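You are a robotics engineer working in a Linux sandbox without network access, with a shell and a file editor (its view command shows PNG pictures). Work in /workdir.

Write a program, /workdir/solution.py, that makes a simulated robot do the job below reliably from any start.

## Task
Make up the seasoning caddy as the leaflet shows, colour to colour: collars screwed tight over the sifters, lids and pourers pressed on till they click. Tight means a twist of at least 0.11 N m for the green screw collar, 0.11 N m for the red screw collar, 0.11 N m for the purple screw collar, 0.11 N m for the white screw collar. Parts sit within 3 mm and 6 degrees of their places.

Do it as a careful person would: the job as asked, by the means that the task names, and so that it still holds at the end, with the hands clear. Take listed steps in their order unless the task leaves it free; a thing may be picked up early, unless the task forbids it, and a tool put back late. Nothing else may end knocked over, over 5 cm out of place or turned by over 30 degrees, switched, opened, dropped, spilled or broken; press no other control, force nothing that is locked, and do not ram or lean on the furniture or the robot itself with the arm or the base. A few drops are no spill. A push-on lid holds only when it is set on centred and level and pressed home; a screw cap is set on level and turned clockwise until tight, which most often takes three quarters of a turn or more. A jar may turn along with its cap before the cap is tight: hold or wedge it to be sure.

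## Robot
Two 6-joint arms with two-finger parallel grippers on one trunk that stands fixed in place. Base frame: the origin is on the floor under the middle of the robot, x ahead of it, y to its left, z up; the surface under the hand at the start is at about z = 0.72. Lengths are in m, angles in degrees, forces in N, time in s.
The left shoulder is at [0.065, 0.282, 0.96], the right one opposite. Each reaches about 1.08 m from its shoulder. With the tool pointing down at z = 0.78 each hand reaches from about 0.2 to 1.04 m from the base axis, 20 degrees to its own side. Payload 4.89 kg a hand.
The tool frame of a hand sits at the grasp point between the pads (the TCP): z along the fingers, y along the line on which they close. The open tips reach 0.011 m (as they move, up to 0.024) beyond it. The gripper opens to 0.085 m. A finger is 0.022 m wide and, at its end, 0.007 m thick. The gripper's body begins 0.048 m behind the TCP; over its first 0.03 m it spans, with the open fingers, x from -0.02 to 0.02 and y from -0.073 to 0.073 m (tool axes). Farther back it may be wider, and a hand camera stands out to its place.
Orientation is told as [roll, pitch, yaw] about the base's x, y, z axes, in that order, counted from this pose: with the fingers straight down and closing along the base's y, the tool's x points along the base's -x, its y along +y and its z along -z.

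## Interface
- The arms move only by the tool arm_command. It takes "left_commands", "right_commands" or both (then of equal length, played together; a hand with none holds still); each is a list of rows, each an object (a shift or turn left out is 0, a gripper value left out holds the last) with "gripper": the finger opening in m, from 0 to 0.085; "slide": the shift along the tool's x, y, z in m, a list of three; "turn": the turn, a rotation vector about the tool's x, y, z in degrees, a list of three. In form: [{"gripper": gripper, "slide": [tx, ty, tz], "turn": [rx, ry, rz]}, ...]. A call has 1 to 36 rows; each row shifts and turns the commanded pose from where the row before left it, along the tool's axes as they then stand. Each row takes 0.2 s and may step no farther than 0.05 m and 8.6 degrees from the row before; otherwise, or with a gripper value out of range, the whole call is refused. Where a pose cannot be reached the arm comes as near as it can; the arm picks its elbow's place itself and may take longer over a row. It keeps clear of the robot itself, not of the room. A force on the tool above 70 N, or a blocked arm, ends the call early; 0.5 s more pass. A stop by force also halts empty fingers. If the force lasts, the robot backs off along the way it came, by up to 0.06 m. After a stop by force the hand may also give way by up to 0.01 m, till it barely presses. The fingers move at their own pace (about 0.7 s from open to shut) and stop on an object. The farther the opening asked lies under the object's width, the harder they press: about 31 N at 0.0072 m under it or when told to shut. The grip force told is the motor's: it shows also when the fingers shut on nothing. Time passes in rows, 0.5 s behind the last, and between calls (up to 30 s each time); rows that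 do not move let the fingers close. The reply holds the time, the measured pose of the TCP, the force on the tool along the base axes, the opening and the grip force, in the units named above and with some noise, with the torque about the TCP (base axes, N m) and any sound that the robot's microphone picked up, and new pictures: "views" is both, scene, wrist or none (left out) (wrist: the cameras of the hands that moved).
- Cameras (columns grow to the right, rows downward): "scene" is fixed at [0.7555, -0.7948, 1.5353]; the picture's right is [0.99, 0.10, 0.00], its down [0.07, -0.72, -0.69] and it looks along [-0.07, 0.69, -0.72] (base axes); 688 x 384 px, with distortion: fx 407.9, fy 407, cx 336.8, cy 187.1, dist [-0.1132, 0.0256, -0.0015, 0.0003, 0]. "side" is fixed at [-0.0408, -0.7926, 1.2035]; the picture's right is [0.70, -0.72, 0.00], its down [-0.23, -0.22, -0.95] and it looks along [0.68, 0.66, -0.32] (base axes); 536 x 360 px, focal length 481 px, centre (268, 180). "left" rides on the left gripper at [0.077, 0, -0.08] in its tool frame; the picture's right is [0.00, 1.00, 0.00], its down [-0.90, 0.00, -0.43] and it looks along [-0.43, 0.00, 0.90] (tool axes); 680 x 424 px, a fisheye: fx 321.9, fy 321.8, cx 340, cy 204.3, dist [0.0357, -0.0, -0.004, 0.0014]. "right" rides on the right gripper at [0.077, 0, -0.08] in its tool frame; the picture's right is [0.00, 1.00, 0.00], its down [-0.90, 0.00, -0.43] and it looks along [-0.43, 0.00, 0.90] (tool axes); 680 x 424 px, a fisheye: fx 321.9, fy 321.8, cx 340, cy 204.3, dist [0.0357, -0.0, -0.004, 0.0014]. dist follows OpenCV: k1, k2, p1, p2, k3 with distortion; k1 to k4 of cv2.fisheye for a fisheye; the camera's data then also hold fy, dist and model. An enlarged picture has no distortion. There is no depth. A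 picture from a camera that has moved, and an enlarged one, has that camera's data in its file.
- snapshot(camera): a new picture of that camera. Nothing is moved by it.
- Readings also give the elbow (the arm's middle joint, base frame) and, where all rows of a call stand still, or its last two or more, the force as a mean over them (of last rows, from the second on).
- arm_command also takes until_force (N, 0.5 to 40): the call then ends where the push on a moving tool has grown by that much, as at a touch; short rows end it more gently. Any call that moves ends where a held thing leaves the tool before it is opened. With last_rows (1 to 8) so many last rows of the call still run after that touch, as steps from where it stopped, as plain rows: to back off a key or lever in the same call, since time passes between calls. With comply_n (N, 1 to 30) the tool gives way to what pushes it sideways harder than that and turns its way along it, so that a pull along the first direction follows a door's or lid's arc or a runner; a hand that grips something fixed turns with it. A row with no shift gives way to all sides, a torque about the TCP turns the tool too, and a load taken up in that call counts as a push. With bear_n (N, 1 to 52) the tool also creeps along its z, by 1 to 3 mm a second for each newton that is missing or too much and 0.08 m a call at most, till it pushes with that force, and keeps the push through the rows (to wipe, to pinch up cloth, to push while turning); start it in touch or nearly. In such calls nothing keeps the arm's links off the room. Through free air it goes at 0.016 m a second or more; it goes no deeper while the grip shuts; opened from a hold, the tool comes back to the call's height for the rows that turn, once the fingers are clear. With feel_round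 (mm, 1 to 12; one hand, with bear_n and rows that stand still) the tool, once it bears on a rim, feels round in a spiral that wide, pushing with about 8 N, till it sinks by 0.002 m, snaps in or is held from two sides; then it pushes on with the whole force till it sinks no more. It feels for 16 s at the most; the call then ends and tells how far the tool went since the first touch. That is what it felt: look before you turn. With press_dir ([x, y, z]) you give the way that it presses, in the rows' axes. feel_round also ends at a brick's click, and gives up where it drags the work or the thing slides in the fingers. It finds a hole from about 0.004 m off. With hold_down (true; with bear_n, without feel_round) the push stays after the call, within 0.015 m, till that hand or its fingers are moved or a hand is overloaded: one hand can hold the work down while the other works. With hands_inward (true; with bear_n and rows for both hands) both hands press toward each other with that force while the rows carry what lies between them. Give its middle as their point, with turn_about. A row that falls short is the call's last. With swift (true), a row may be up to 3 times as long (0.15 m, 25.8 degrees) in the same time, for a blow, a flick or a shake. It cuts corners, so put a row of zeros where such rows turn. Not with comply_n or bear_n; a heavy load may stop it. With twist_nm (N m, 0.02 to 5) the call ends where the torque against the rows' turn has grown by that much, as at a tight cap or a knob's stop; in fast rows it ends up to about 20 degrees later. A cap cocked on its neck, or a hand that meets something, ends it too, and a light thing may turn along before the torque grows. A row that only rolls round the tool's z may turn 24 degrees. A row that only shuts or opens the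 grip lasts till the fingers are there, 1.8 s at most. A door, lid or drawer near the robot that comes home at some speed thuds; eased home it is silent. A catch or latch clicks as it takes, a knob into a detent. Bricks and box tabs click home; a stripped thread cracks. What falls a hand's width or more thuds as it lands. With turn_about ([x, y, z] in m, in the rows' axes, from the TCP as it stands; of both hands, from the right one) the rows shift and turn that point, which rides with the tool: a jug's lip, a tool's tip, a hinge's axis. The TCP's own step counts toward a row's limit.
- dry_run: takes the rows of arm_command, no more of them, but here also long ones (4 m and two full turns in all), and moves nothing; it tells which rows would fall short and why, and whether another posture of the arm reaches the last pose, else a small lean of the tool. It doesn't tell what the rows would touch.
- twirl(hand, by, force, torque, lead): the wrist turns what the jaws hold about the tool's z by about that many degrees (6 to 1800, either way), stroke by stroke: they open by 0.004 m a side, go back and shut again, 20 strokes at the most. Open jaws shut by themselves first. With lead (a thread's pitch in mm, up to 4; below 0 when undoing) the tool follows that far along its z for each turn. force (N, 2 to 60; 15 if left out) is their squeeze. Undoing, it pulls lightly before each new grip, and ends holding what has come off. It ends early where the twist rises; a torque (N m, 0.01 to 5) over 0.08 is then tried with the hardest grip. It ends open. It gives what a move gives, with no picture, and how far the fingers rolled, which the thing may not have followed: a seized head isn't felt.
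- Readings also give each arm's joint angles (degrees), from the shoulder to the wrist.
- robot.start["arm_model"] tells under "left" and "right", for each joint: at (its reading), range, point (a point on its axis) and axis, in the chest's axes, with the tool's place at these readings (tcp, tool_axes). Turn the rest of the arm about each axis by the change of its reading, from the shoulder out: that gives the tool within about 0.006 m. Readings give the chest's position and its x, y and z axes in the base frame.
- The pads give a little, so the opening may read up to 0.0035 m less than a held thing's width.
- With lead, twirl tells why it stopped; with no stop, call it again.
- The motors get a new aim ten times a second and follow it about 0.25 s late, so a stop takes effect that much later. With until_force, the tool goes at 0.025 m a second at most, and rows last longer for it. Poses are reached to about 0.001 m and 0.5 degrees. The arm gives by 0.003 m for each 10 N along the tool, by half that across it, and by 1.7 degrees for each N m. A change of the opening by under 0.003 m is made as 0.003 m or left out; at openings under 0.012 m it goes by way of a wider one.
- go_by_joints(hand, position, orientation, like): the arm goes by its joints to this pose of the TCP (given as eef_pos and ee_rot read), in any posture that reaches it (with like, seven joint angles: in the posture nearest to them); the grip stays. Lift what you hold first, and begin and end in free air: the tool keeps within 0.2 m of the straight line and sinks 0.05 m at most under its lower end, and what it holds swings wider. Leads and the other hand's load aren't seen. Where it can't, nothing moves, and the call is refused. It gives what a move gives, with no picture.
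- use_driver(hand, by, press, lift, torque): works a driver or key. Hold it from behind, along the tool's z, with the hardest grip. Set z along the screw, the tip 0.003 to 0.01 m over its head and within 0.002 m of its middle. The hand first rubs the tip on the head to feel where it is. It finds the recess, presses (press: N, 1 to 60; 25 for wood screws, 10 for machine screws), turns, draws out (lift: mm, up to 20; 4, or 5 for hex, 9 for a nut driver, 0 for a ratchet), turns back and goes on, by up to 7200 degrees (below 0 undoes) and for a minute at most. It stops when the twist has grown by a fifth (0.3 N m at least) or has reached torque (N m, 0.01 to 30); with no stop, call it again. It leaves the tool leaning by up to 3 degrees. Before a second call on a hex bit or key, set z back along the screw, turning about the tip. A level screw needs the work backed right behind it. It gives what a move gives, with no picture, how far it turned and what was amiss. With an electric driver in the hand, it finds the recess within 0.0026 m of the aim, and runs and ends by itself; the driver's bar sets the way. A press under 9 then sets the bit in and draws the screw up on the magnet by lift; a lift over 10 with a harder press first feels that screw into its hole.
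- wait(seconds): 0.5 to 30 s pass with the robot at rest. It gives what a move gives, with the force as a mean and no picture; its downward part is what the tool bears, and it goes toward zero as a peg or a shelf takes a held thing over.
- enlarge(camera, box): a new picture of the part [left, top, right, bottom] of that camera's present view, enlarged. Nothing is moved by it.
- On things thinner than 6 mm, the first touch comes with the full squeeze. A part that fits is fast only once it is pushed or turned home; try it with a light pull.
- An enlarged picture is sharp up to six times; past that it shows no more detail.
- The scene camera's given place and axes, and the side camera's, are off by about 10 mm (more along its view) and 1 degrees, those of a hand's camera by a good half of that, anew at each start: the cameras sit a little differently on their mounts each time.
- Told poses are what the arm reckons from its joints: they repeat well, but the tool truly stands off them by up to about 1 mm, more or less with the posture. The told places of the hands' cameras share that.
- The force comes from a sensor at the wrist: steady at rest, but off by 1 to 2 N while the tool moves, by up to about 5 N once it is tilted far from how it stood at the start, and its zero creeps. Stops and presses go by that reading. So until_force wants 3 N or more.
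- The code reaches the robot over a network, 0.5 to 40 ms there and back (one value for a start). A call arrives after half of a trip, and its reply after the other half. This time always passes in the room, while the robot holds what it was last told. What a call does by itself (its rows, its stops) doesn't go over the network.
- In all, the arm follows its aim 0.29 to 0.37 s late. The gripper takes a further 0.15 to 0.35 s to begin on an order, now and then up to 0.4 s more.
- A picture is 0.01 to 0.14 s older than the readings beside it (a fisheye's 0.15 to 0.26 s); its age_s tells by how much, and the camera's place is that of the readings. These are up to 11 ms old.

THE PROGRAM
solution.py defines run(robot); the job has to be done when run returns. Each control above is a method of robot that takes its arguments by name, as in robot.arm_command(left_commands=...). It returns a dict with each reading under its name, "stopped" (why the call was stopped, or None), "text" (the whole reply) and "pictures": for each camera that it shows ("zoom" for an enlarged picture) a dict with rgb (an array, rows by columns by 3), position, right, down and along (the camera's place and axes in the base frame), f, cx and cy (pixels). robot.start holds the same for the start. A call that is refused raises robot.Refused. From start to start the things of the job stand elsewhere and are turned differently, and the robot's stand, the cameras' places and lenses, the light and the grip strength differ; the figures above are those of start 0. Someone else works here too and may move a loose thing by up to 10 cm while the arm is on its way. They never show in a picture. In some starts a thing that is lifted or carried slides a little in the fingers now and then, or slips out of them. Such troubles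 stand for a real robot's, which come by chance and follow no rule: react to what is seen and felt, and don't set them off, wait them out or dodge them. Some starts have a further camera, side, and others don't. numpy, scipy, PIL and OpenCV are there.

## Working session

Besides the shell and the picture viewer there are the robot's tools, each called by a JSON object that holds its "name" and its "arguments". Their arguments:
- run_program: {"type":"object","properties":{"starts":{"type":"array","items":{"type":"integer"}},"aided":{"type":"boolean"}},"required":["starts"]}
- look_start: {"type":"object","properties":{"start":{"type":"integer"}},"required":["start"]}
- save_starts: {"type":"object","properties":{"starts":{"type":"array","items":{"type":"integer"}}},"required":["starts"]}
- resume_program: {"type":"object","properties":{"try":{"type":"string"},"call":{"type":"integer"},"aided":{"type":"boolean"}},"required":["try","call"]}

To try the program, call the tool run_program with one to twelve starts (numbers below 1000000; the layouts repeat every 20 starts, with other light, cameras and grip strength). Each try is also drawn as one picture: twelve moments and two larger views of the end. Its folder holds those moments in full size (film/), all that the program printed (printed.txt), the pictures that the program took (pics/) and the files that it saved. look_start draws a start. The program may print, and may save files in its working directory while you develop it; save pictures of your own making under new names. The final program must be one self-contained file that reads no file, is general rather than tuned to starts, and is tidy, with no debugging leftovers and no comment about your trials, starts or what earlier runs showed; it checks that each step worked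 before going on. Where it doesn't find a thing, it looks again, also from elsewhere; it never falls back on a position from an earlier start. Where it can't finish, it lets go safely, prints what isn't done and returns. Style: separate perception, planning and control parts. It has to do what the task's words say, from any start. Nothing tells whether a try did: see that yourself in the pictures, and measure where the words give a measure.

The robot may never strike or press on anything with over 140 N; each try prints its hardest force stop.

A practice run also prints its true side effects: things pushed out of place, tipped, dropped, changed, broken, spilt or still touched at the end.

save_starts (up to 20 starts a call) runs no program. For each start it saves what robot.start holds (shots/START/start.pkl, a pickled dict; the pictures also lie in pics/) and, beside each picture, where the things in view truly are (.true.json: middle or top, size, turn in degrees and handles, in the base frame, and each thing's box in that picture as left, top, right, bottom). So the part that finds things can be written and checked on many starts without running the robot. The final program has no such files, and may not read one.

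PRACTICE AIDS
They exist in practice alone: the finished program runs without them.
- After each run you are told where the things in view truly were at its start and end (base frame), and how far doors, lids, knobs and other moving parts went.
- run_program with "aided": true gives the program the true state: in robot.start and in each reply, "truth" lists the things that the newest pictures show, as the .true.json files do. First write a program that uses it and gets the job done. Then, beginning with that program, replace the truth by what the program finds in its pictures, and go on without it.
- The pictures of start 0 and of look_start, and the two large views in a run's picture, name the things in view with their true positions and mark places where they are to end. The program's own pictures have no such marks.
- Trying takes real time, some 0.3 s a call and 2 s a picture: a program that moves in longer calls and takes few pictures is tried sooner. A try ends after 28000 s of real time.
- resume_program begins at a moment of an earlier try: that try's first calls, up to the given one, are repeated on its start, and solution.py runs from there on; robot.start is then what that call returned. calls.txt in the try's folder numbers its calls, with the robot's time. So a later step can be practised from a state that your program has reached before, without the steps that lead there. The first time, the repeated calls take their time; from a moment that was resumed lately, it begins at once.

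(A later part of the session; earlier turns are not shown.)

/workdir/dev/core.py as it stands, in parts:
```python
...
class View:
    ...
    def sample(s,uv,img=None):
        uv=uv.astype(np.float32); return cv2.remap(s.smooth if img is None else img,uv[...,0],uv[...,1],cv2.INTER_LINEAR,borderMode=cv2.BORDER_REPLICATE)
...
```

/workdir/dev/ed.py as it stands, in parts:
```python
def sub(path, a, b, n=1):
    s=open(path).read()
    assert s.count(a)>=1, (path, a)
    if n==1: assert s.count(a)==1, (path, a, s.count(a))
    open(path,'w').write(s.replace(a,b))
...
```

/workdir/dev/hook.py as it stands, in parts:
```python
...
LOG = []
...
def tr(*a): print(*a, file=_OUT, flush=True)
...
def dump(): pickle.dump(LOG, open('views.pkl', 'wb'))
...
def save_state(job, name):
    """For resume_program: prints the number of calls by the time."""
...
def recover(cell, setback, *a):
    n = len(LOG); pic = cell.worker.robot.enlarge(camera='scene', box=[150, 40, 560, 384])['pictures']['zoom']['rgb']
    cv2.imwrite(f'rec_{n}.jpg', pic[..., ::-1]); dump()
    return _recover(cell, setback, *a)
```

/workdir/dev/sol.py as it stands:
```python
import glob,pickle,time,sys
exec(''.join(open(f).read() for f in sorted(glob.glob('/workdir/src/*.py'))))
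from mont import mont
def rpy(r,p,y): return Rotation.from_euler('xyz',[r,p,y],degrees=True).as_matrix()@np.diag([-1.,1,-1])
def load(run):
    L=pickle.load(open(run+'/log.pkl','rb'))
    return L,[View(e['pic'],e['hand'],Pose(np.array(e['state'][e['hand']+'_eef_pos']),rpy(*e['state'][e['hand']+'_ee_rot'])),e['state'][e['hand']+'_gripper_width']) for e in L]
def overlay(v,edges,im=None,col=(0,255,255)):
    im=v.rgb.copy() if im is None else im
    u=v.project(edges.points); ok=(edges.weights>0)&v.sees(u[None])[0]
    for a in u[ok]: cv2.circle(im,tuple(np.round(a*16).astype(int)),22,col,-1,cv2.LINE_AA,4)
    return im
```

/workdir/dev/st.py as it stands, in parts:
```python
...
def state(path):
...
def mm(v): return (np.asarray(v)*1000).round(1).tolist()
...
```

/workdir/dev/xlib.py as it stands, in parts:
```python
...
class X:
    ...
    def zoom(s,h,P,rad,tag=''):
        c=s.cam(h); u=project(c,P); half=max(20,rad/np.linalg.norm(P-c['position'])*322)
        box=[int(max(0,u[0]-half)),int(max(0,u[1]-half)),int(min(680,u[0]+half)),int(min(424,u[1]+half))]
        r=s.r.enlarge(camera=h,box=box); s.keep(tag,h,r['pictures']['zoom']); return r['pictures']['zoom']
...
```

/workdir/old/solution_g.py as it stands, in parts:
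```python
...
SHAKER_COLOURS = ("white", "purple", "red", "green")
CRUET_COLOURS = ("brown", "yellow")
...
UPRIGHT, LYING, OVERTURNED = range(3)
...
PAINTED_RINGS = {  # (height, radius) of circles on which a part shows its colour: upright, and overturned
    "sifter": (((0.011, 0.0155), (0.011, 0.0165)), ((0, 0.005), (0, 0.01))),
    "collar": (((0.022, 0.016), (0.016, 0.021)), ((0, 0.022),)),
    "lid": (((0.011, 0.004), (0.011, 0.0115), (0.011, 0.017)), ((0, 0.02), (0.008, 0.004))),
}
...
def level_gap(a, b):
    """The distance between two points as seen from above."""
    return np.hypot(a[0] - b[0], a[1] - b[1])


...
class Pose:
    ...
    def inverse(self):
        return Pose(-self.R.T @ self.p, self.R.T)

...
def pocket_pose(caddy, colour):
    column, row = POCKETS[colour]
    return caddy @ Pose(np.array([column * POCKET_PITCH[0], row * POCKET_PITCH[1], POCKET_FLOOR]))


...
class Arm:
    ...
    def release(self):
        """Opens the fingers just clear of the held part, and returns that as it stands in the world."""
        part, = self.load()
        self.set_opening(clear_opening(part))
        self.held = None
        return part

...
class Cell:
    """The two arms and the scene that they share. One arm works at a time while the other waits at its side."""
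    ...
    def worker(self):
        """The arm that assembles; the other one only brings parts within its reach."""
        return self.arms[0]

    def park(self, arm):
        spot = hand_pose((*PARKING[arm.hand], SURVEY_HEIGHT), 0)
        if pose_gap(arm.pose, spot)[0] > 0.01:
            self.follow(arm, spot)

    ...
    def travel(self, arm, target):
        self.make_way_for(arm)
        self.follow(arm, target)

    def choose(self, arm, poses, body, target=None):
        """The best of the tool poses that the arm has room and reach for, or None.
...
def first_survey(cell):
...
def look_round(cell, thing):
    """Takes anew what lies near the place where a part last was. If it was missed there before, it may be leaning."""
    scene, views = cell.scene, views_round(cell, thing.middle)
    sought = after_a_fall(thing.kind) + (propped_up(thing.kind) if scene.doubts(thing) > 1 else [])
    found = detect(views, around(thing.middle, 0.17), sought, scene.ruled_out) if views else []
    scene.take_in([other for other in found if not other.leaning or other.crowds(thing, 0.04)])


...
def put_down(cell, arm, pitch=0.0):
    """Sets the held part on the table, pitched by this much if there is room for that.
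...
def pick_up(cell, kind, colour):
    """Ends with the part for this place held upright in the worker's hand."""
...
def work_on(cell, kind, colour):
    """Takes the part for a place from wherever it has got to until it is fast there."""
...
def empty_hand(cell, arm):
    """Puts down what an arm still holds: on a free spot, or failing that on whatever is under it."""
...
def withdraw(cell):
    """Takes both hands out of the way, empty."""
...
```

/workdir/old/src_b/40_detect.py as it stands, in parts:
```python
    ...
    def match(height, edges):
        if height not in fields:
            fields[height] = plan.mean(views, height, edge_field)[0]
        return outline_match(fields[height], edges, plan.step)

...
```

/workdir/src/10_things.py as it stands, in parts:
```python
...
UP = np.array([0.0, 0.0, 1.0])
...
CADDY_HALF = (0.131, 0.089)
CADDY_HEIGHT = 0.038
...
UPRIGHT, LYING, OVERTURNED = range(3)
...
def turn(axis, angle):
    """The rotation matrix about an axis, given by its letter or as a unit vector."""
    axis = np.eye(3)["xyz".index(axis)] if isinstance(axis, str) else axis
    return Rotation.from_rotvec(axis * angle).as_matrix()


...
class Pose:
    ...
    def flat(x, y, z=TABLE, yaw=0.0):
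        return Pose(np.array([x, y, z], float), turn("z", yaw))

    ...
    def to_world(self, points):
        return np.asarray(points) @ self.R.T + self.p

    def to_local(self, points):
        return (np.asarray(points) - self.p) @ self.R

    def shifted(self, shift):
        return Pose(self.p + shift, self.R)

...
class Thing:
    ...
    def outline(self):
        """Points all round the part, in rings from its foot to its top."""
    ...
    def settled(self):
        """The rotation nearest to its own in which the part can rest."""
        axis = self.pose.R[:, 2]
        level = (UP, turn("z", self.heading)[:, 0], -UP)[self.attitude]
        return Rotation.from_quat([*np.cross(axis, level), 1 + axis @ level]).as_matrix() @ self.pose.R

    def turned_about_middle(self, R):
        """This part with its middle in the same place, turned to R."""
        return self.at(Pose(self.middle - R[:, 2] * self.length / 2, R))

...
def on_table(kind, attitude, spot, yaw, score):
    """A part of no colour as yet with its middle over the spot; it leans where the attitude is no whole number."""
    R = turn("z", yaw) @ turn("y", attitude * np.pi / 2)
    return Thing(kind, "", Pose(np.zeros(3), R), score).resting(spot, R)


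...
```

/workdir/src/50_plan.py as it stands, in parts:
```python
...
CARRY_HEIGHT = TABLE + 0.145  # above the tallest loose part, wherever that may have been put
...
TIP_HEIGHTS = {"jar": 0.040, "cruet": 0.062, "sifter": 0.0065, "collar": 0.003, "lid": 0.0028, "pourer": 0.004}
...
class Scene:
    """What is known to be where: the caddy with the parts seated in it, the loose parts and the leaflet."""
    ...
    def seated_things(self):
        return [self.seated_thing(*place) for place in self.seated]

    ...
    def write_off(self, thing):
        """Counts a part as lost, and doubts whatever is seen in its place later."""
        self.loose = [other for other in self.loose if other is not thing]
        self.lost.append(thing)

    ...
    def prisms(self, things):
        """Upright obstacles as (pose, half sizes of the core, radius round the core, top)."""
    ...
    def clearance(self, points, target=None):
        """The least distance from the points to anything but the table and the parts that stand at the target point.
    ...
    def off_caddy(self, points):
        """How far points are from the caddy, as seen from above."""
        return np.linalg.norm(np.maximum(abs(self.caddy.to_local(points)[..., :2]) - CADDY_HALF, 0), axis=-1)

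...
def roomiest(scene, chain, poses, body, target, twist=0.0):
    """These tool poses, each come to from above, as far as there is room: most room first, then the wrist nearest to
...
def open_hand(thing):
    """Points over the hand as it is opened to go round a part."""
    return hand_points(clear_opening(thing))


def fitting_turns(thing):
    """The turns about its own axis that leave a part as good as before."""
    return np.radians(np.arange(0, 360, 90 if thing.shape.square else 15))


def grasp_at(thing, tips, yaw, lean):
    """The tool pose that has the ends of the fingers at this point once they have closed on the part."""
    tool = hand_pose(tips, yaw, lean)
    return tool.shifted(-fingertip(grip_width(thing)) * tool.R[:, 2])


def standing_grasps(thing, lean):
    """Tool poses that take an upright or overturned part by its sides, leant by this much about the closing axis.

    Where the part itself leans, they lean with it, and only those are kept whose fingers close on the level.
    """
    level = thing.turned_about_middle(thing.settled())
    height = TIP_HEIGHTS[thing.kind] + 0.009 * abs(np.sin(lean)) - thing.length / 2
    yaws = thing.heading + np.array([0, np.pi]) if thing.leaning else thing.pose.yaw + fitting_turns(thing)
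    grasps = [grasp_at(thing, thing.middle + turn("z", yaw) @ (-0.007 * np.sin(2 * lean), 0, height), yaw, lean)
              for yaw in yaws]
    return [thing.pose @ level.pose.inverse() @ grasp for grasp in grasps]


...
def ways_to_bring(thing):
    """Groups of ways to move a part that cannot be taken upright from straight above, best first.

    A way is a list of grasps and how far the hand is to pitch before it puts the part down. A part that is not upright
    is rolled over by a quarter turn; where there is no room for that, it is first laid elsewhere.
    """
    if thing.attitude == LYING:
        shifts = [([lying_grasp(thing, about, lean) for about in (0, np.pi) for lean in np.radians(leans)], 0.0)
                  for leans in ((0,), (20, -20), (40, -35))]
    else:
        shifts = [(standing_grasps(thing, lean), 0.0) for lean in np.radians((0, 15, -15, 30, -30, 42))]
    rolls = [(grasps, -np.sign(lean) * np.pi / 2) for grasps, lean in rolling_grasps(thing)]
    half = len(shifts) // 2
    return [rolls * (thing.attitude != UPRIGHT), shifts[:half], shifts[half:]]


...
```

```bash
cd /workdir; cat runs/036_start111/pics/512_zoom.json; python3 - <<'E'
import cv2,numpy as np,glob,json
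ids=sorted(int(p.split('/')[-1].split('_')[0]) for p in glob.glob('runs/036_start111/pics/*zoom.png'))
ids=[i for i in ids if i>=407]
T=[]
for i in ids[:70]:
    im=cv2.imread(f'runs/036_start111/pics/{i:03d}_zoom.png'); im=cv2.resize(im,(190,190)); cv2.putText(im,str(i),(3,14),0,0.5,(0,255,255),1); T.append(im)
cv2.imwrite('v/a.png',np.vstack([np.hstack(T[i:i+10]) for i in range(0,70,10)]))
E
```

```text
{"position": [0.5873, -0.1587, 1.0713], "right": [-0.4458, 0.8951, 0.0001], "down": [0.8098, 0.4034, 0.4261], "along": [0.3814, 0.19, -0.9046], "f": 462.3, "cx": 341.1, "cy": 510.5, "age_s": 0.203}
```

View /workdir/v/a.png

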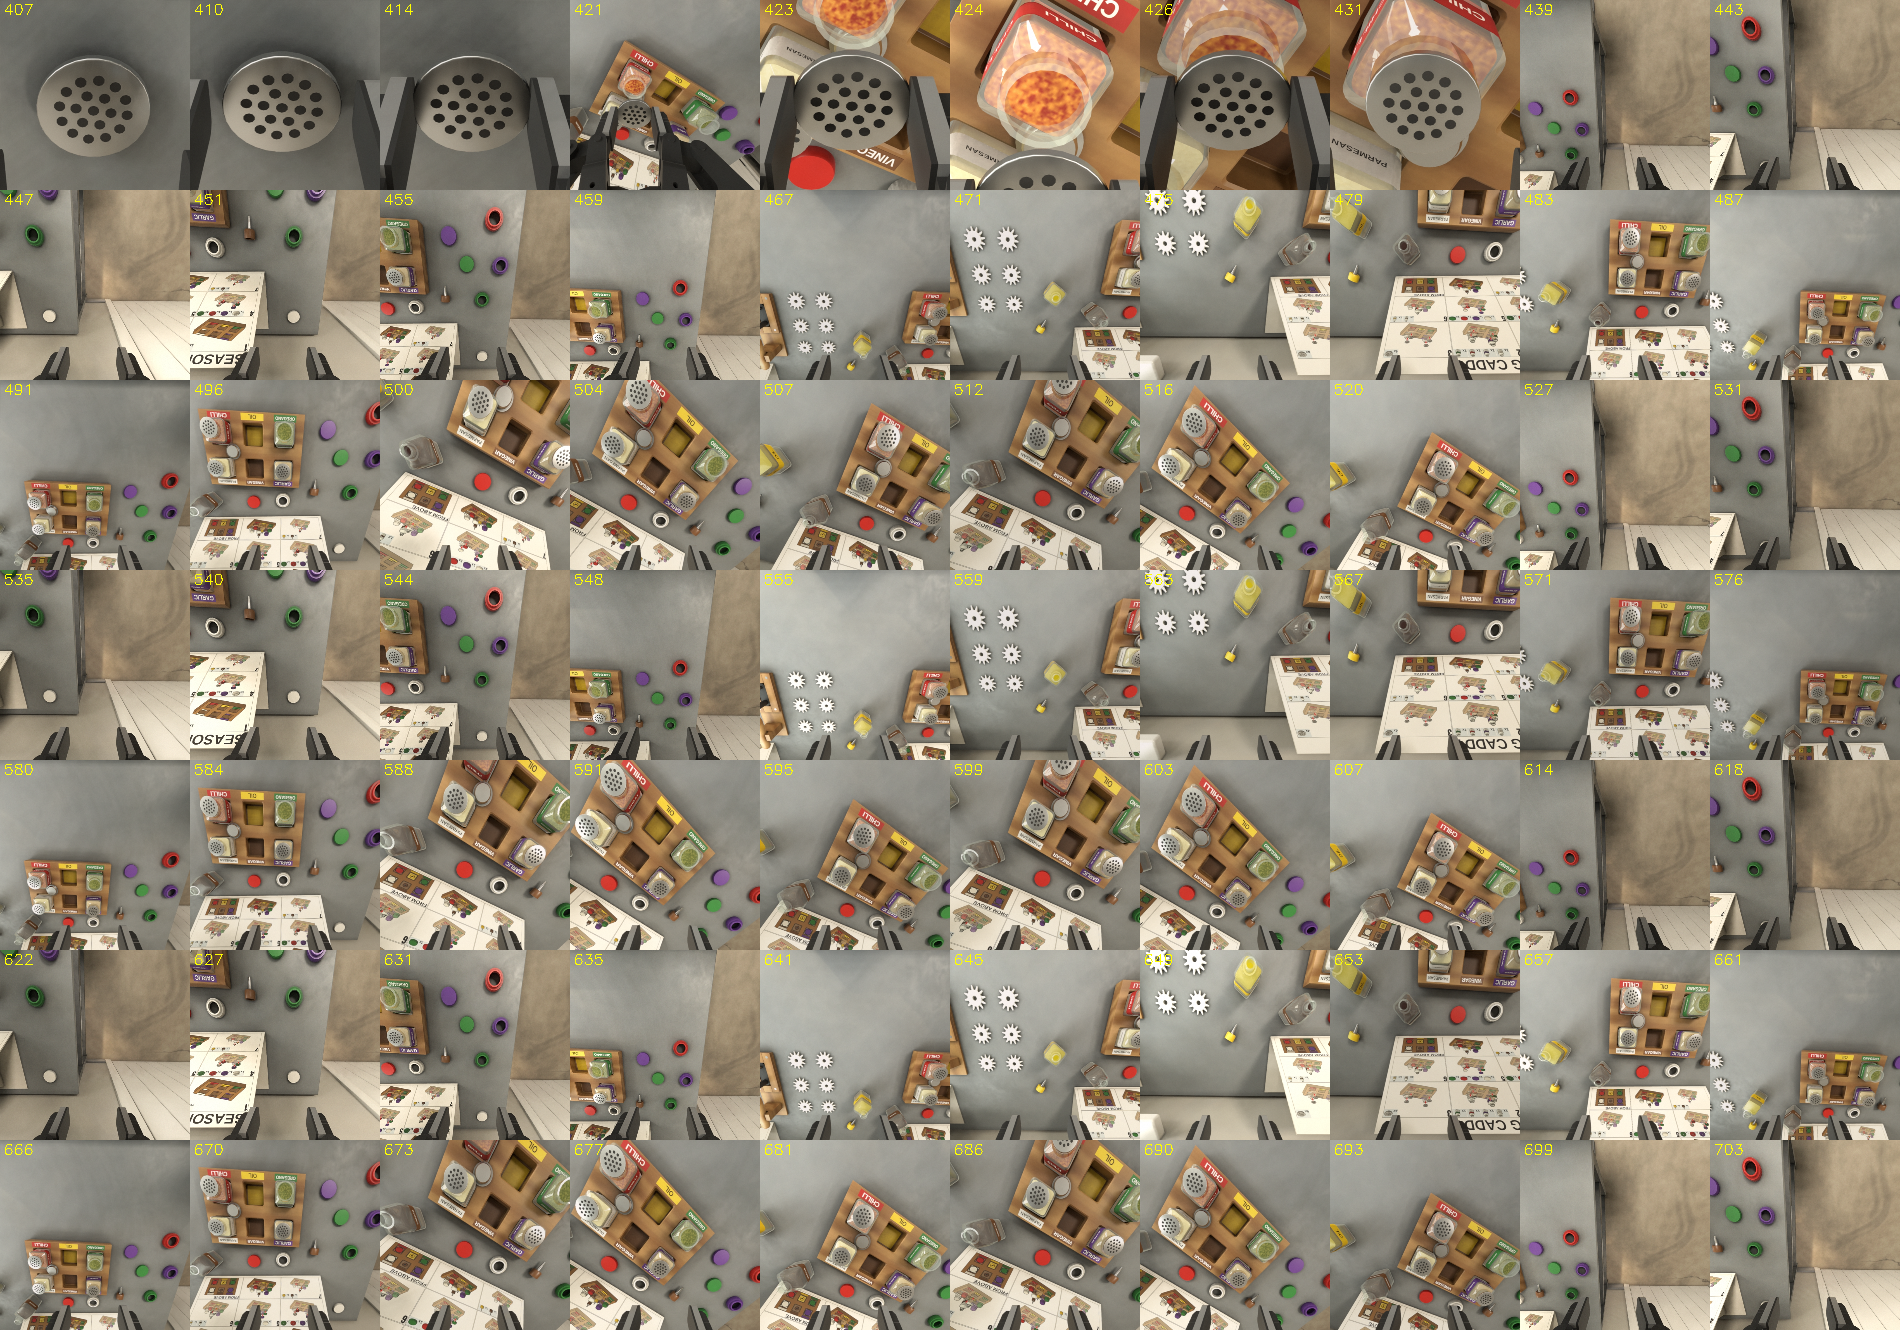

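```bash
cd /workdir; export PYTHONPATH=$PYTHONPATH:dev; nproc; head -20 dev/show.py; ls runs/031_start80/*.pkl runs/032_start11/*.pkl; cat > dev/t40.py <<'E'
from st import *
import sys
from multiprocessing import Pool
def cover(args):
    kind,att,x,y=args
    scene,chains=state(f'runs/031_start80/s_{kind}.pkl')
    scene.loose=[t for t in scene.loose if t.kind in ('cruet','pourer')]
    spot=scene.caddy.to_world((x,y,0))
    t=on_table(kind,att,spot[:2],0,1); t.pose=t.pose.shifted(UP*CADDY_HEIGHT); t.colour='grey'
    pts=t.outline(); pts[:,2]+=0.0001
    keep=scene.caddy; 
    pr=scene.prisms(scene.seated_things())[1:]
    least=1
    for pose,half,radius,top in pr:
        beyond=abs(pose.to_local(pts)[:,:2])-half
        least=min(least,(np.linalg.norm(np.maximum(beyond,0),axis=1)+np.minimum(beyond.max(1),0)-radius).min()) if top<0.805 else least
    if least<-0.001: return ' '
    if abs(x)<0.025 and abs(abs(y)-0.041)<0.025: return 'o'
    scene.loose.append(t)
    ch=chains['right']
    if att==UPRIGHT and roomiest(scene,ch,standing_grasps(t,0),open_hand(t),t.middle): return '.'
    for i,ways in enumerate(ways_to_bring(t)):
        for grasps,pitch in ways:
            if roomiest(scene,ch,grasps,open_hand(t),t.middle): return 'abc'[i]
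    return 'X'
if __name__=='__main__':
    xs=np.arange(0,0.131,0.006); ys=np.arange(0,0.089,0.008)
    with Pool(8) as P:
        for kind in ('sifter','collar','lid'):
            out=[]
            for att in (UPRIGHT,OVERTURNED):
                r=P.map(cover,[(kind,att,x,y) for y in ys for x in xs]); out.append(np.array(r).reshape(len(ys),-1))
            print(kind); print('\n'.join(''.join(a)+'   |   '+''.join(b) for a,b in zip(*out)))
E
time python3 dev/t40.py
```

```text
2
# show.py RUN idx cols size [raw]: pictures of a run with the fitted edges
from sol import *
def views(run):
    L=pickle.load(open(run+'/views.pkl','rb')); 
    def get(i):
        e=L[i]; R=e['told'][1]
        pic=dict(rgb=cv2.imdecode(e['jpg'],1),f=e['f'],cx=e['c'][0],cy=e['c'][1],position=e['told'][0],right=R[:,0],down=R[:,1],along=R[:,2])
        v=View(pic,e['hand'],Pose(*e['tool']),e['opening'])
        return v if e['err'] is None else v.calibrated(e['err'])
    return L,get
if __name__=='__main__':
    L,get=views(sys.argv[1])
    idx=eval('list(range(len(L)))['+sys.argv[2]+']') if ':' in sys.argv[2] else [int(a) for a in sys.argv[2].split(',')]
    ims=[]; idx=[i for i in idx if i<len(L)]
    for i in idx:
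        v=get(i); im=v.rgb.copy()
        if len(sys.argv)<6:
            for kind,p,R in L[i].get('fit',[]):
                im=overlay(v,caddy_edges().placed(Pose(p,R)) if kind=='caddy' else part_edges(kind,Pose(p,R),v),im)
        ims.append(im)
runs/031_start80/s_collar.pkl
runs/031_start80/s_cruet.pkl
runs/031_start80/s_jar.pkl
runs/031_start80/s_lid.pkl
runs/031_start80/s_pourer.pkl
runs/031_start80/s_sifter.pkl
runs/031_start80/s_survey.pkl
runs/031_start80/views.pkl
runs/032_start11/s_collar.pkl
runs/032_start11/s_cruet.pkl
runs/032_start11/s_jar.pkl
runs/032_start11/s_lid.pkl
runs/032_start11/s_sifter.pkl
runs/032_start11/s_survey.pkl
runs/032_start11/views.pkl
sifter
.......XXX         XX.   |   aaaaabbbXX         XXb
.......X             .   |   aaaaabbb             b
.......              .   |   aaaabbb              a
ooooo..              .   |   ooooobb              a
ooooo..              .   |   ooooobb              a
ooooo..              .   |   ooooobb              b
ooooo..              .   |   oooooab              a
ooooo..              .   |   oooooaa              a
ooooo..              .   |   oooooaa              a
........             .   |   aaaaaaaa             a
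..........         ...   |   aaaaaaaaaa         aaa
......................   |   aaaaaaaaaaaabaaaaaaaaa
collar
.......b            Xb   |   bbbbbbbb            Xb
.......              b   |   bbbbbbb              b
......                   |   bbbbbb                
ooooo.                   |   ooooob                
ooooo.                   |   ooooob                
ooooo.                   |   ooooob                
ooooo.                   |   ooooob                
ooooo.                   |   oooooa                
ooooo.                   |   oooooa                
.......              .   |   bbbaaaa              a
........            ..   |   aaaaaaaa            aa
......................   |   aaaaaaaaaaaaaaaaaaaaaa
lid
.......X            Xb   |   bbbbbbbX            Xb
.......              b   |   bbbbbbb              b
.......                  |   bbbbbbb               
ooooo..                  |   ooooobb               
ooooo..                  |   ooooobb               
ooooo..                  |   ooooobb               
ooooo..                  |   ooooobb               
ooooo..                  |   oooooaa               
ooooo..                  |   oooooaa               
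.......              .   |   abbaaaa              a
........            ..   |   aaaaaaaa            aa
......................   |   aaaaaaaaaaaabaaaaaaaaa
real	1m53.584s
user	3m42.233s
sys	0m0.391s
```

```bash
cd /workdir; export PYTHONPATH=$PYTHONPATH:dev; cat > dev/t41.py <<'E'
from st import *
import glob,re,os
for d in sorted(glob.glob('runs/02[3578]_*')+glob.glob('runs/03[01]_*')):
    if not os.path.exists(d+'/trace.txt'): continue
    L=open(d+'/trace.txt').read().split('\n'); cad=None; what=''
    for i,l in enumerate(L):
        m=re.match(r'calibrate .*\] \[(.*?)\] (\S+) q',l)
        if m: v=eval(m[1]); cad=Pose.flat(v[0]/1000,v[1]/1000,yaw=np.radians(float(m[2])))
        if ' take ' in l: what=l.split('take')[1].split('(')[0]
        if 'left the tool' in l:
            p=np.array(eval(re.search(r'\} (\[.*?\])',l)[1]))/1000
            q=cad.to_local(p)
            print(d[5:],what,mm(q),'OVER' if (abs(q[:2])<np.add(CADDY_HALF,0.01)).all() else '')
E
python3 dev/t41.py
```

```text
023_start20  right green lid  [-171.6, -78.1, 201.4] Traceback (most recent call last):
  File "/workdir/dev/t41.py", line 11, in <module>
    p=np.array(eval(re.search(r'\} (\[.*?\])',l)[1]))/1000
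                    ~~~~~~~~~~~~~~~~~~~~~~~~~~~~^^^
TypeError: 'NoneType' object is not subscriptable
```

```bash
cd /workdir; export PYTHONPATH=$PYTHONPATH:dev; sed -i "s/        if 'left the tool' in l:/        if 'left the tool' in l and '} [' in l:/" dev/t41.py; sed -i "s/print(d\[5:\],what,mm(q),\(.*\))$/print(d[5:],what,mm(q),\1)/" dev/t41.py; python3 dev/t41.py
```

```text
023_start20  right green lid  [-171.6, -78.1, 201.4] 
023_start23  right sifter  [14.4, -160.8, 168.9] 
023_start24  left purple collar  [-268.3, 326.0, 144.3] 
023_start24  right brown pourer  [-63.7, -233.6, 178.1] 
023_start27  left sifter  [261.2, 449.5, 141.2] 
023_start30  right sifter  [69.3, 28.6, 213.7] OVER
025_start32  left sifter  [-10.7, -227.1, 172.1] 
025_start32  right sifter  [37.5, -247.3, 71.3] 
025_start39  right white jar  [231.9, -177.9, 202.0] 
025_start41  right green lid  [-211.9, -31.9, 178.0] 
025_start41  right green lid  [17.5, -243.3, 175.4] 
027_start44  right sifter  [-141.7, -160.7, 174.5] 
027_start45  left sifter  [-101.8, -140.9, 81.4] 
027_start45  right sifter  [-103.3, -138.2, 175.5] 
027_start45  right yellow pourer  [-272.6, -139.8, 172.0] 
027_start47  right white lid  [38.0, 245.4, 168.6] 
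027_start47  right brown pourer  [0.2, 42.0, 186.1] OVER
027_start49  right white jar  [191.8, 3.6, 199.1] 
027_start51  left sifter  [-288.3, 216.8, 35.5] 
027_start51  left sifter  [-270.8, 174.5, 175.1] 
027_start52  right purple jar  [287.7, 107.3, 101.0] 
027_start52  right green jar  [155.6, 147.3, 206.3] 
027_start52  left white lid  [-10.0, -195.3, 64.9] 
027_start54  right white jar  [144.5, 137.2, 209.5] 
028_start57  right sifter  [-250.2, -128.8, 175.0] 
028_start57  right green collar  [-260.3, -32.8, 39.6] 
028_start59  left green collar  [-250.7, 135.2, 66.0] 
028_start61  right red jar  [290.1, -34.2, 205.5] 
028_start63  left white lid  [39.8, -226.9, 66.1] 
028_start63  right brown pourer  [263.7, 15.8, 70.7] 
028_start66  right green jar  [191.1, -183.5, 203.3] 
028_start66  right sifter  [142.4, 128.2, 180.8] 
028_start66  right sifter  [81.5, -39.8, 180.6] OVER
028_start66  left sifter  [-113.5, -139.2, 69.7] 
028_start67  right sifter  [217.7, 374.8, 175.7] 
028_start67  right sifter  [101.4, -59.9, 180.9] OVER
030_start72  right sifter  [-281.4, -84.2, 69.4] 
030_start76  right yellow pourer  [248.0, 117.4, 175.7] 
031_start80  right purple jar  [108.1, 158.6, 205.5] 
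031_start80  right purple jar  [248.2, -99.7, 205.9] 
031_start81  right red lid  [-23.1, -168.5, 176.4] 
031_start83  right red collar  [-282.8, -115.0, 64.5] 
031_start83  right brown pourer  [264.7, -15.8, 57.2] 
031_start86  right yellow pourer  [-0.8, -40.3, 206.3] OVER
031_start87  right yellow pourer  [222.1, -136.0, 57.3] 
031_start93  right sifter  [82.9, 41.3, 180.2] OVER
```

```bash
cd /workdir; export PYTHONPATH=$PYTHONPATH:dev; cat dev/ed.py build.sh dev/sol.py; python3 - <<'E'
from ed import *
sub('src/50_plan.py','''def standing_grasps(thing, lean):
    """Tool poses that take an upright or overturned part by its sides, leant by this much about the closing axis.

    Where the part itself leans, they lean with it, and only those are kept whose fingers close on the level.
    """
    level = thing.turned_about_middle(thing.settled())
    height = TIP_HEIGHTS[thing.kind] + 0.009 * abs(np.sin(lean)) - thing.length / 2
    yaws = thing.heading + np.array([0, np.pi]) if thing.leaning else thing.pose.yaw + fitting_turns(thing)
    grasps = [grasp_at(thing, thing.middle + turn("z", yaw) @ (-0.007 * np.sin(2 * lean), 0, height), yaw, lean)
              for yaw in yaws]
''','''def standing_grasps(thing, lean, short=0.0):
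    """Tool poses that take an upright or overturned part by its sides, leant by this much about the closing axis.

    The fingers may stay short of its middle, on the side that the hand leans to. Where the part itself leans, they
    lean with it, and only those are kept whose fingers close on the level.
    """
    level = thing.turned_about_middle(thing.settled())
    height = TIP_HEIGHTS[thing.kind] + 0.009 * abs(np.sin(lean)) - thing.length / 2
    tips = short * np.sign(lean) - 0.007 * np.sin(2 * lean), 0, height
    yaws = thing.heading + np.array([0, np.pi]) if thing.leaning else thing.pose.yaw + fitting_turns(thing)
    grasps = [grasp_at(thing, thing.middle + turn("z", yaw) @ tips, yaw, lean) for yaw in yaws]
''')
E
./build.sh; cat > dev/t42.py <<'E'
from st import *
for kind,x in (('sifter',0.048),('sifter',0.054),('lid',0.046),('collar',0.043),('sifter',0.115),('lid',0.12)):
  for att in (UPRIGHT,OVERTURNED):
    scene,chains=state(f'runs/031_start80/s_{kind}.pkl'); scene.loose=[]
    t=on_table(kind,att,scene.caddy.to_world((x,0,0))[:2],scene.caddy.yaw,1); t.pose=t.pose.shifted(UP*CADDY_HEIGHT)
    body=open_hand(t); print(kind,x,att)
    for lean in (6,12,20,30):
        print('  ',lean,[round(1000*max(scene.clearance(g.to_world(body),t.middle) for s in (1,-1) for g in standing_grasps(t,s*np.radians(lean),short)),1) for short in (0,0.004,0.008,0.011,0.014,0.017)])
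E
python3 dev/t42.py
```

```text
def sub(path, a, b, n=1):
    s=open(path).read()
    assert s.count(a)>=1, (path, a)
    if n==1: assert s.count(a)==1, (path, a, s.count(a))
    open(path,'w').write(s.replace(a,b))
def between(path, a, b, new):
    """replaces from the start of a up to the start of b (b None: to the end)"""
    s=open(path).read()
    assert s.count(a)==1, (path, a, s.count(a))
    i=s.index(a); j=len(s) if b is None else s.index(b,i)
    open(path,'w').write(s[:i]+new+s[j:])
#!/bin/bash
# build.sh            -> final solution.py ; build.sh dev/x.py ... -> solution.py with these dev files appended
cd /workdir; cat src/*.py "$@" > solution.py; python3 -m py_compile solution.py && rm -rf __pycache__
import glob,pickle,time,sys
exec(''.join(open(f).read() for f in sorted(glob.glob('/workdir/src/*.py'))))
from mont import mont
def rpy(r,p,y): return Rotation.from_euler('xyz',[r,p,y],degrees=True).as_matrix()@np.diag([-1.,1,-1])
def load(run):
    L=pickle.load(open(run+'/log.pkl','rb'))
    return L,[View(e['pic'],e['hand'],Pose(np.array(e['state'][e['hand']+'_eef_pos']),rpy(*e['state'][e['hand']+'_ee_rot'])),e['state'][e['hand']+'_gripper_width']) for e in L]
def overlay(v,edges,im=None,col=(0,255,255)):
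    im=v.rgb.copy() if im is None else im
    u=v.project(edges.points); ok=(edges.weights>0)&v.sees(u[None])[0]
    for a in u[ok]: cv2.circle(im,tuple(np.round(a*16).astype(int)),22,col,-1,cv2.LINE_AA,4)
    return im
sifter 0.048 0
   6 [np.float64(-2.3), np.float64(0.7), np.float64(4.7), np.float64(7.4), np.float64(7.4), np.float64(7.4)]
   12 [np.float64(-3.7), np.float64(0.3), np.float64(4.3), np.float64(7.2), np.float64(7.2), np.float64(7.2)]
   20 [np.float64(-4.7), np.float64(-0.7), np.float64(3.3), np.float64(6.3), np.float64(6.9), np.float64(6.9)]
   30 [np.float64(-5.3), np.float64(-1.3), np.float64(2.7), np.float64(5.7), np.float64(6.5), np.float64(6.5)]
sifter 0.048 2
   6 [np.float64(-2.3), np.float64(1.2), np.float64(4.7), np.float64(7.7), np.float64(8.2), np.float64(8.2)]
   12 [np.float64(-3.5), np.float64(0.5), np.float64(4.5), np.float64(7.5), np.float64(8.0), np.float64(8.0)]
   20 [np.float64(-4.5), np.float64(-0.5), np.float64(3.5), np.float64(6.5), np.float64(7.6), np.float64(7.6)]
   30 [np.float64(-4.9), np.float64(-0.9), np.float64(3.1), np.float64(6.1), np.float64(7.2), np.float64(7.2)]
sifter 0.054 0
   6 [np.float64(-2.9), np.float64(-2.2), np.float64(-0.6), np.float64(1.7), np.float64(4.7), np.float64(7.4)]
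   12 [np.float64(-3.9), np.float64(-4.5), np.float64(-1.7), np.float64(1.3), np.float64(4.3), np.float64(7.2)]
   20 [np.float64(-5.7), np.float64(-6.7), np.float64(-2.7), np.float64(0.3), np.float64(3.3), np.float64(6.3)]
   30 [np.float64(-9.3), np.float64(-7.3), np.float64(-3.3), np.float64(-0.3), np.float64(2.7), np.float64(5.7)]
sifter 0.054 2
   6 [np.float64(-2.8), np.float64(-1.3), np.float64(-0.5), np.float64(1.7), np.float64(4.7), np.float64(7.7)]
   12 [np.float64(-3.8), np.float64(-4.7), np.float64(-1.5), np.float64(1.5), np.float64(4.5), np.float64(7.5)]
   20 [np.float64(-6.0), np.float64(-6.5), np.float64(-2.5), np.float64(0.5), np.float64(3.5), np.float64(6.5)]
   30 [np.float64(-9.7), np.float64(-6.9), np.float64(-2.9), np.float64(0.1), np.float64(3.1), np.float64(6.1)]
lid 0.046 0
   6 [np.float64(-4.2), np.float64(-0.2), np.float64(3.8), np.float64(3.9), np.float64(3.9), np.float64(3.9)]
   12 [np.float64(-1.6), np.float64(2.4), np.float64(3.7), np.float64(3.7), np.float64(3.7), np.float64(3.7)]
   20 [np.float64(-2.7), np.float64(1.3), np.float64(3.3), np.float64(3.3), np.float64(3.3), np.float64(3.3)]
   30 [np.float64(-3.2), np.float64(0.8), np.float64(1.3), np.float64(1.4), np.float64(2.1), np.float64(1.4)]
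lid 0.046 2
   6 [np.float64(-4.2), np.float64(-0.2), np.float64(3.8), np.float64(3.9), np.float64(3.9), np.float64(3.9)]
   12 [np.float64(-1.6), np.float64(2.4), np.float64(3.7), np.float64(3.7), np.float64(3.7), np.float64(3.7)]
   20 [np.float64(-2.7), np.float64(1.3), np.float64(3.3), np.float64(3.3), np.float64(3.3), np.float64(3.3)]
   30 [np.float64(-3.2), np.float64(0.8), np.float64(1.3), np.float64(1.4), np.float64(2.1), np.float64(1.4)]
collar 0.043 0
   6 [np.float64(-0.9), np.float64(3.1), np.float64(4.3), np.float64(4.3), np.float64(4.3), np.float64(4.3)]
   12 [np.float64(1.4), np.float64(4.0), np.float64(4.0), np.float64(4.0), np.float64(4.0), np.float64(4.0)]
   20 [np.float64(0.4), np.float64(3.7), np.float64(3.7), np.float64(3.7), np.float64(3.7), np.float64(3.7)]
   30 [np.float64(-0.1), np.float64(3.3), np.float64(2.5), np.float64(1.7), np.float64(3.3), np.float64(1.4)]
collar 0.043 2
   6 [np.float64(-0.9), np.float64(3.1), np.float64(4.3), np.float64(4.3), np.float64(4.3), np.float64(4.3)]
   12 [np.float64(1.4), np.float64(4.0), np.float64(4.0), np.float64(4.0), np.float64(4.0), np.float64(4.0)]
   20 [np.float64(0.4), np.float64(3.7), np.float64(3.7), np.float64(3.7), np.float64(3.7), np.float64(3.7)]
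   30 [np.float64(-0.1), np.float64(3.3), np.float64(2.5), np.float64(1.7), np.float64(3.3), np.float64(1.4)]
sifter 0.115 0
   6 [np.float64(-2.1), np.float64(0.4), np.float64(4.0), np.float64(7.0), np.float64(7.6), np.float64(8.0)]
   12 [np.float64(-3.9), np.float64(-0.3), np.float64(3.7), np.float64(6.7), np.float64(7.2), np.float64(8.3)]
   20 [np.float64(-5.0), np.float64(-1.4), np.float64(2.6), np.float64(5.6), np.float64(6.9), np.float64(7.2)]
   30 [np.float64(-5.9), np.float64(-1.9), np.float64(2.1), np.float64(5.1), np.float64(6.5), np.float64(6.5)]
sifter 0.115 2
   6 [np.float64(-2.2), np.float64(0.9), np.float64(4.0), np.float64(7.0), np.float64(8.2), np.float64(8.8)]
   12 [np.float64(-3.8), np.float64(-0.1), np.float64(3.9), np.float64(6.9), np.float64(8.0), np.float64(9.1)]
   20 [np.float64(-4.7), np.float64(-1.1), np.float64(2.9), np.float64(5.9), np.float64(7.6), np.float64(7.6)]
   30 [np.float64(-5.5), np.float64(-1.5), np.float64(2.5), np.float64(5.5), np.float64(7.2), np.float64(7.2)]
lid 0.12 0
   6 [np.float64(-2.0), np.float64(2.0), np.float64(4.5), np.float64(4.5), np.float64(5.0), np.float64(5.0)]
   12 [np.float64(0.8), np.float64(3.7), np.float64(4.8), np.float64(4.8), np.float64(5.8), np.float64(5.9)]
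   20 [np.float64(-0.3), np.float64(3.3), np.float64(3.3), np.float64(5.2), np.float64(5.2), np.float64(7.1)]
   30 [np.float64(-0.9), np.float64(2.9), np.float64(2.9), np.float64(4.1), np.float64(5.7), np.float64(5.7)]
lid 0.12 2
   6 [np.float64(-2.0), np.float64(2.0), np.float64(4.5), np.float64(4.5), np.float64(5.0), np.float64(5.0)]
   12 [np.float64(0.8), np.float64(3.7), np.float64(4.8), np.float64(4.8), np.float64(5.8), np.float64(5.9)]
   20 [np.float64(-0.3), np.float64(3.3), np.float64(3.3), np.float64(5.2), np.float64(5.2), np.float64(7.1)]
   30 [np.float64(-0.9), np.float64(2.9), np.float64(2.9), np.float64(4.1), np.float64(5.7), np.float64(5.7)]
```

```bash
cd /workdir; export PYTHONPATH=$PYTHONPATH:dev; python3 - <<'E'
from ed import *
sub('src/50_plan.py','''    is rolled over by a quarter turn; where there is no room for that, it is first laid elsewhere.
    """
    if thing.attitude == LYING:
''','''    is rolled over by a quarter turn; where there is no room for that, it is first laid elsewhere. A round one that has
    got into a corner is taken by its free side.
    """
    cornered = []
    if thing.attitude == LYING:
''')
sub('src/50_plan.py','''for lean in np.radians((0, 15, -15, 30, -30, 42))]
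''','''for lean in np.radians((0, 15, -15, 30, -30, 42))]
        cornered = [(standing_grasps(thing, lean, short), 0.0)
                    for short in (0.006, 0.01, 0.014) for lean in np.radians((-8, 8)) if thing.kind in PAINTED_RINGS]
''')
sub('src/50_plan.py','shifts[:half], shifts[half:]]','shifts[:half], shifts[half:], cornered]')
E
cat > dev/e18.py <<'E'
# lets small parts fall over the caddy on the way to their places, then has them found and picked up
import random
def all_true(cell, word):
    r = cell.worker.robot.snapshot(camera='scene')
    return [t for t in r.get('truth', []) if word in t['name']]
def survey_again(*a): pass
NEAR = []
_likeliest = Scene.likeliest
def _near(self, kind, colour):
    keep = self.loose
    if NEAR: self.loose = [t for t in keep if all(level_gap(t.middle, o) > 0.015 for o in NEAR)]
    try: return _likeliest(self, kind, colour)
    finally: self.loose = keep
Scene.likeliest = _near
_odd = look_in_odd_places
def look_in_odd_places(cell, kind, colour, p):
    n = len(LOG); _odd(cell, kind, colour, p)
    tr('  odd', n, [f"{t} t{np.degrees(np.arccos(np.clip(t.pose.R[2,2],-1,1))):.0f} h{np.degrees(t.heading):.0f} {mm(cell.scene.caddy.to_local(t.middle))} {t.score:.2f}" for t in cell.scene.loose if t.kind == kind and level_gap(t.middle, p) < 0.2])
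def attempts(cell, kind, colour, n=3):
    setback = None
    for _ in range(n):
        try:
            if setback: recover(cell, setback, kind, colour)
            if cell.worker.held is None: pick_up(cell, kind, colour)
            return True
        except Setback as t: setback = t; tr('SETBACK', t)
        except Stuck as t: tr('STUCK', t); return False
    try: recover(cell, setback, kind, colour)
    except Setback: pass
def let_fall(cell, rng):
    arm, scene = cell.worker, cell.scene; part = arm.held
    pocket = pocket_pose(scene.caddy, rng.choice(CRUET_COLOURS if part.kind == 'pourer' else SHAKER_COLOURS)).p
    for _ in range(50):
        off = rng.choice((0.008, 0.015, 0.025, 0.035, 0.05)) * turn('z', rng.uniform(0, 7))[:, 0]
        foot = pocket + off; foot[2] = CARRY_HEIGHT + rng.uniform(0.0, 0.02) + 0.04 * (part.kind == 'pourer')
        tool = cell.choose(arm, [Pose(foot, turn('z', a)) @ part.pose.inverse() for a in np.radians(np.arange(0, 360, 30))], open_hand(part))
        if tool: break
    cell.travel(arm, tool); part = arm.release(); arm.robot.wait(seconds=2)
    return part
def run(robot):
    try:
        cell = Cell(robot); first_survey(cell); scene = cell.scene; rng = random.Random(int(scene.caddy.p[0] * 1e5))
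        todo = [('jar', c) for c in SHAKER_COLOURS]
        trials = [('sifter', 'white')] * 3 + [('lid', 'red'), ('lid', 'green'), ('collar', 'red'), ('collar', 'green'), ('collar', 'purple')]
        trials = rng.sample(trials, 6)
        for kind, colour in todo:
            for _ in range(3):
                try: work_on(cell, kind, colour); break
                except Setback as t: recover(cell, t, kind, colour)
        for kind, colour in trials:
            NEAR.clear(); scene.lost = []
            scene.loose = [t for t in scene.loose if scene.off_caddy(t.middle) or t.kind != kind]
            if not attempts(cell, kind, colour): continue
            before = all_true(cell, '')
            try: part = let_fall(cell, rng)
            except Setback as t: recover(cell, t, kind, colour); empty_hand(cell, cell.worker); continue
            NEAR[:] = [t.middle for t in scene.loose if t.kind == kind]
            n = len(LOG); tr('TRIAL', part, mm(scene.caddy.to_local(part.middle)), n)
            scene.write_off(part)
            try: look_round(cell, part); cell.park(cell.worker)
            except Setback as t: tr('SETBACK', t)
            new = [t for t in all_true(cell, kind) if (kind == 'sifter' or colour in t['name']) and all(level_gap(t['centre'], o) > 0.012 for o in NEAR)]
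            where = [(np.round(scene.caddy.to_local(t['centre']) * 1000).astype(int).tolist(), t['tilt']) for t in new]
            save_state(cell, f't_{n}')
            ok = attempts(cell, kind, colour); tr('RESULT', n, part, where, 'OK' if ok else 'FAILED'); dump()
            if ok:
                try: put_down(cell, cell.worker)
                except Setback as t: tr('put_down', t); recover(cell, t, kind, colour); empty_hand(cell, cell.worker)
        withdraw(cell)
    except Exception: traceback.print_exc()
    dump()
E
./build.sh dev/hook.py dev/e18.py; sed -i "s/'abc'\[i\]/'abcd'[i]/; s/ys=np.arange(0,0.089,0.008)/ys=np.arange(0,0.01,0.008)/; s/Pool(8)/Pool(2)/" dev/t40.py; python3 dev/t40.py
```

```text
sifter
.......ddd         dd.   |   aaaaabbbdd         ddb
.......d             .   |   aaaaabbb             b
collar
.......b            db   |   bbbbbbbb            db
.......              b   |   bbbbbbb              b
lid
.......d            db   |   bbbbbbbd            db
.......              b   |   bbbbbbb              b
```

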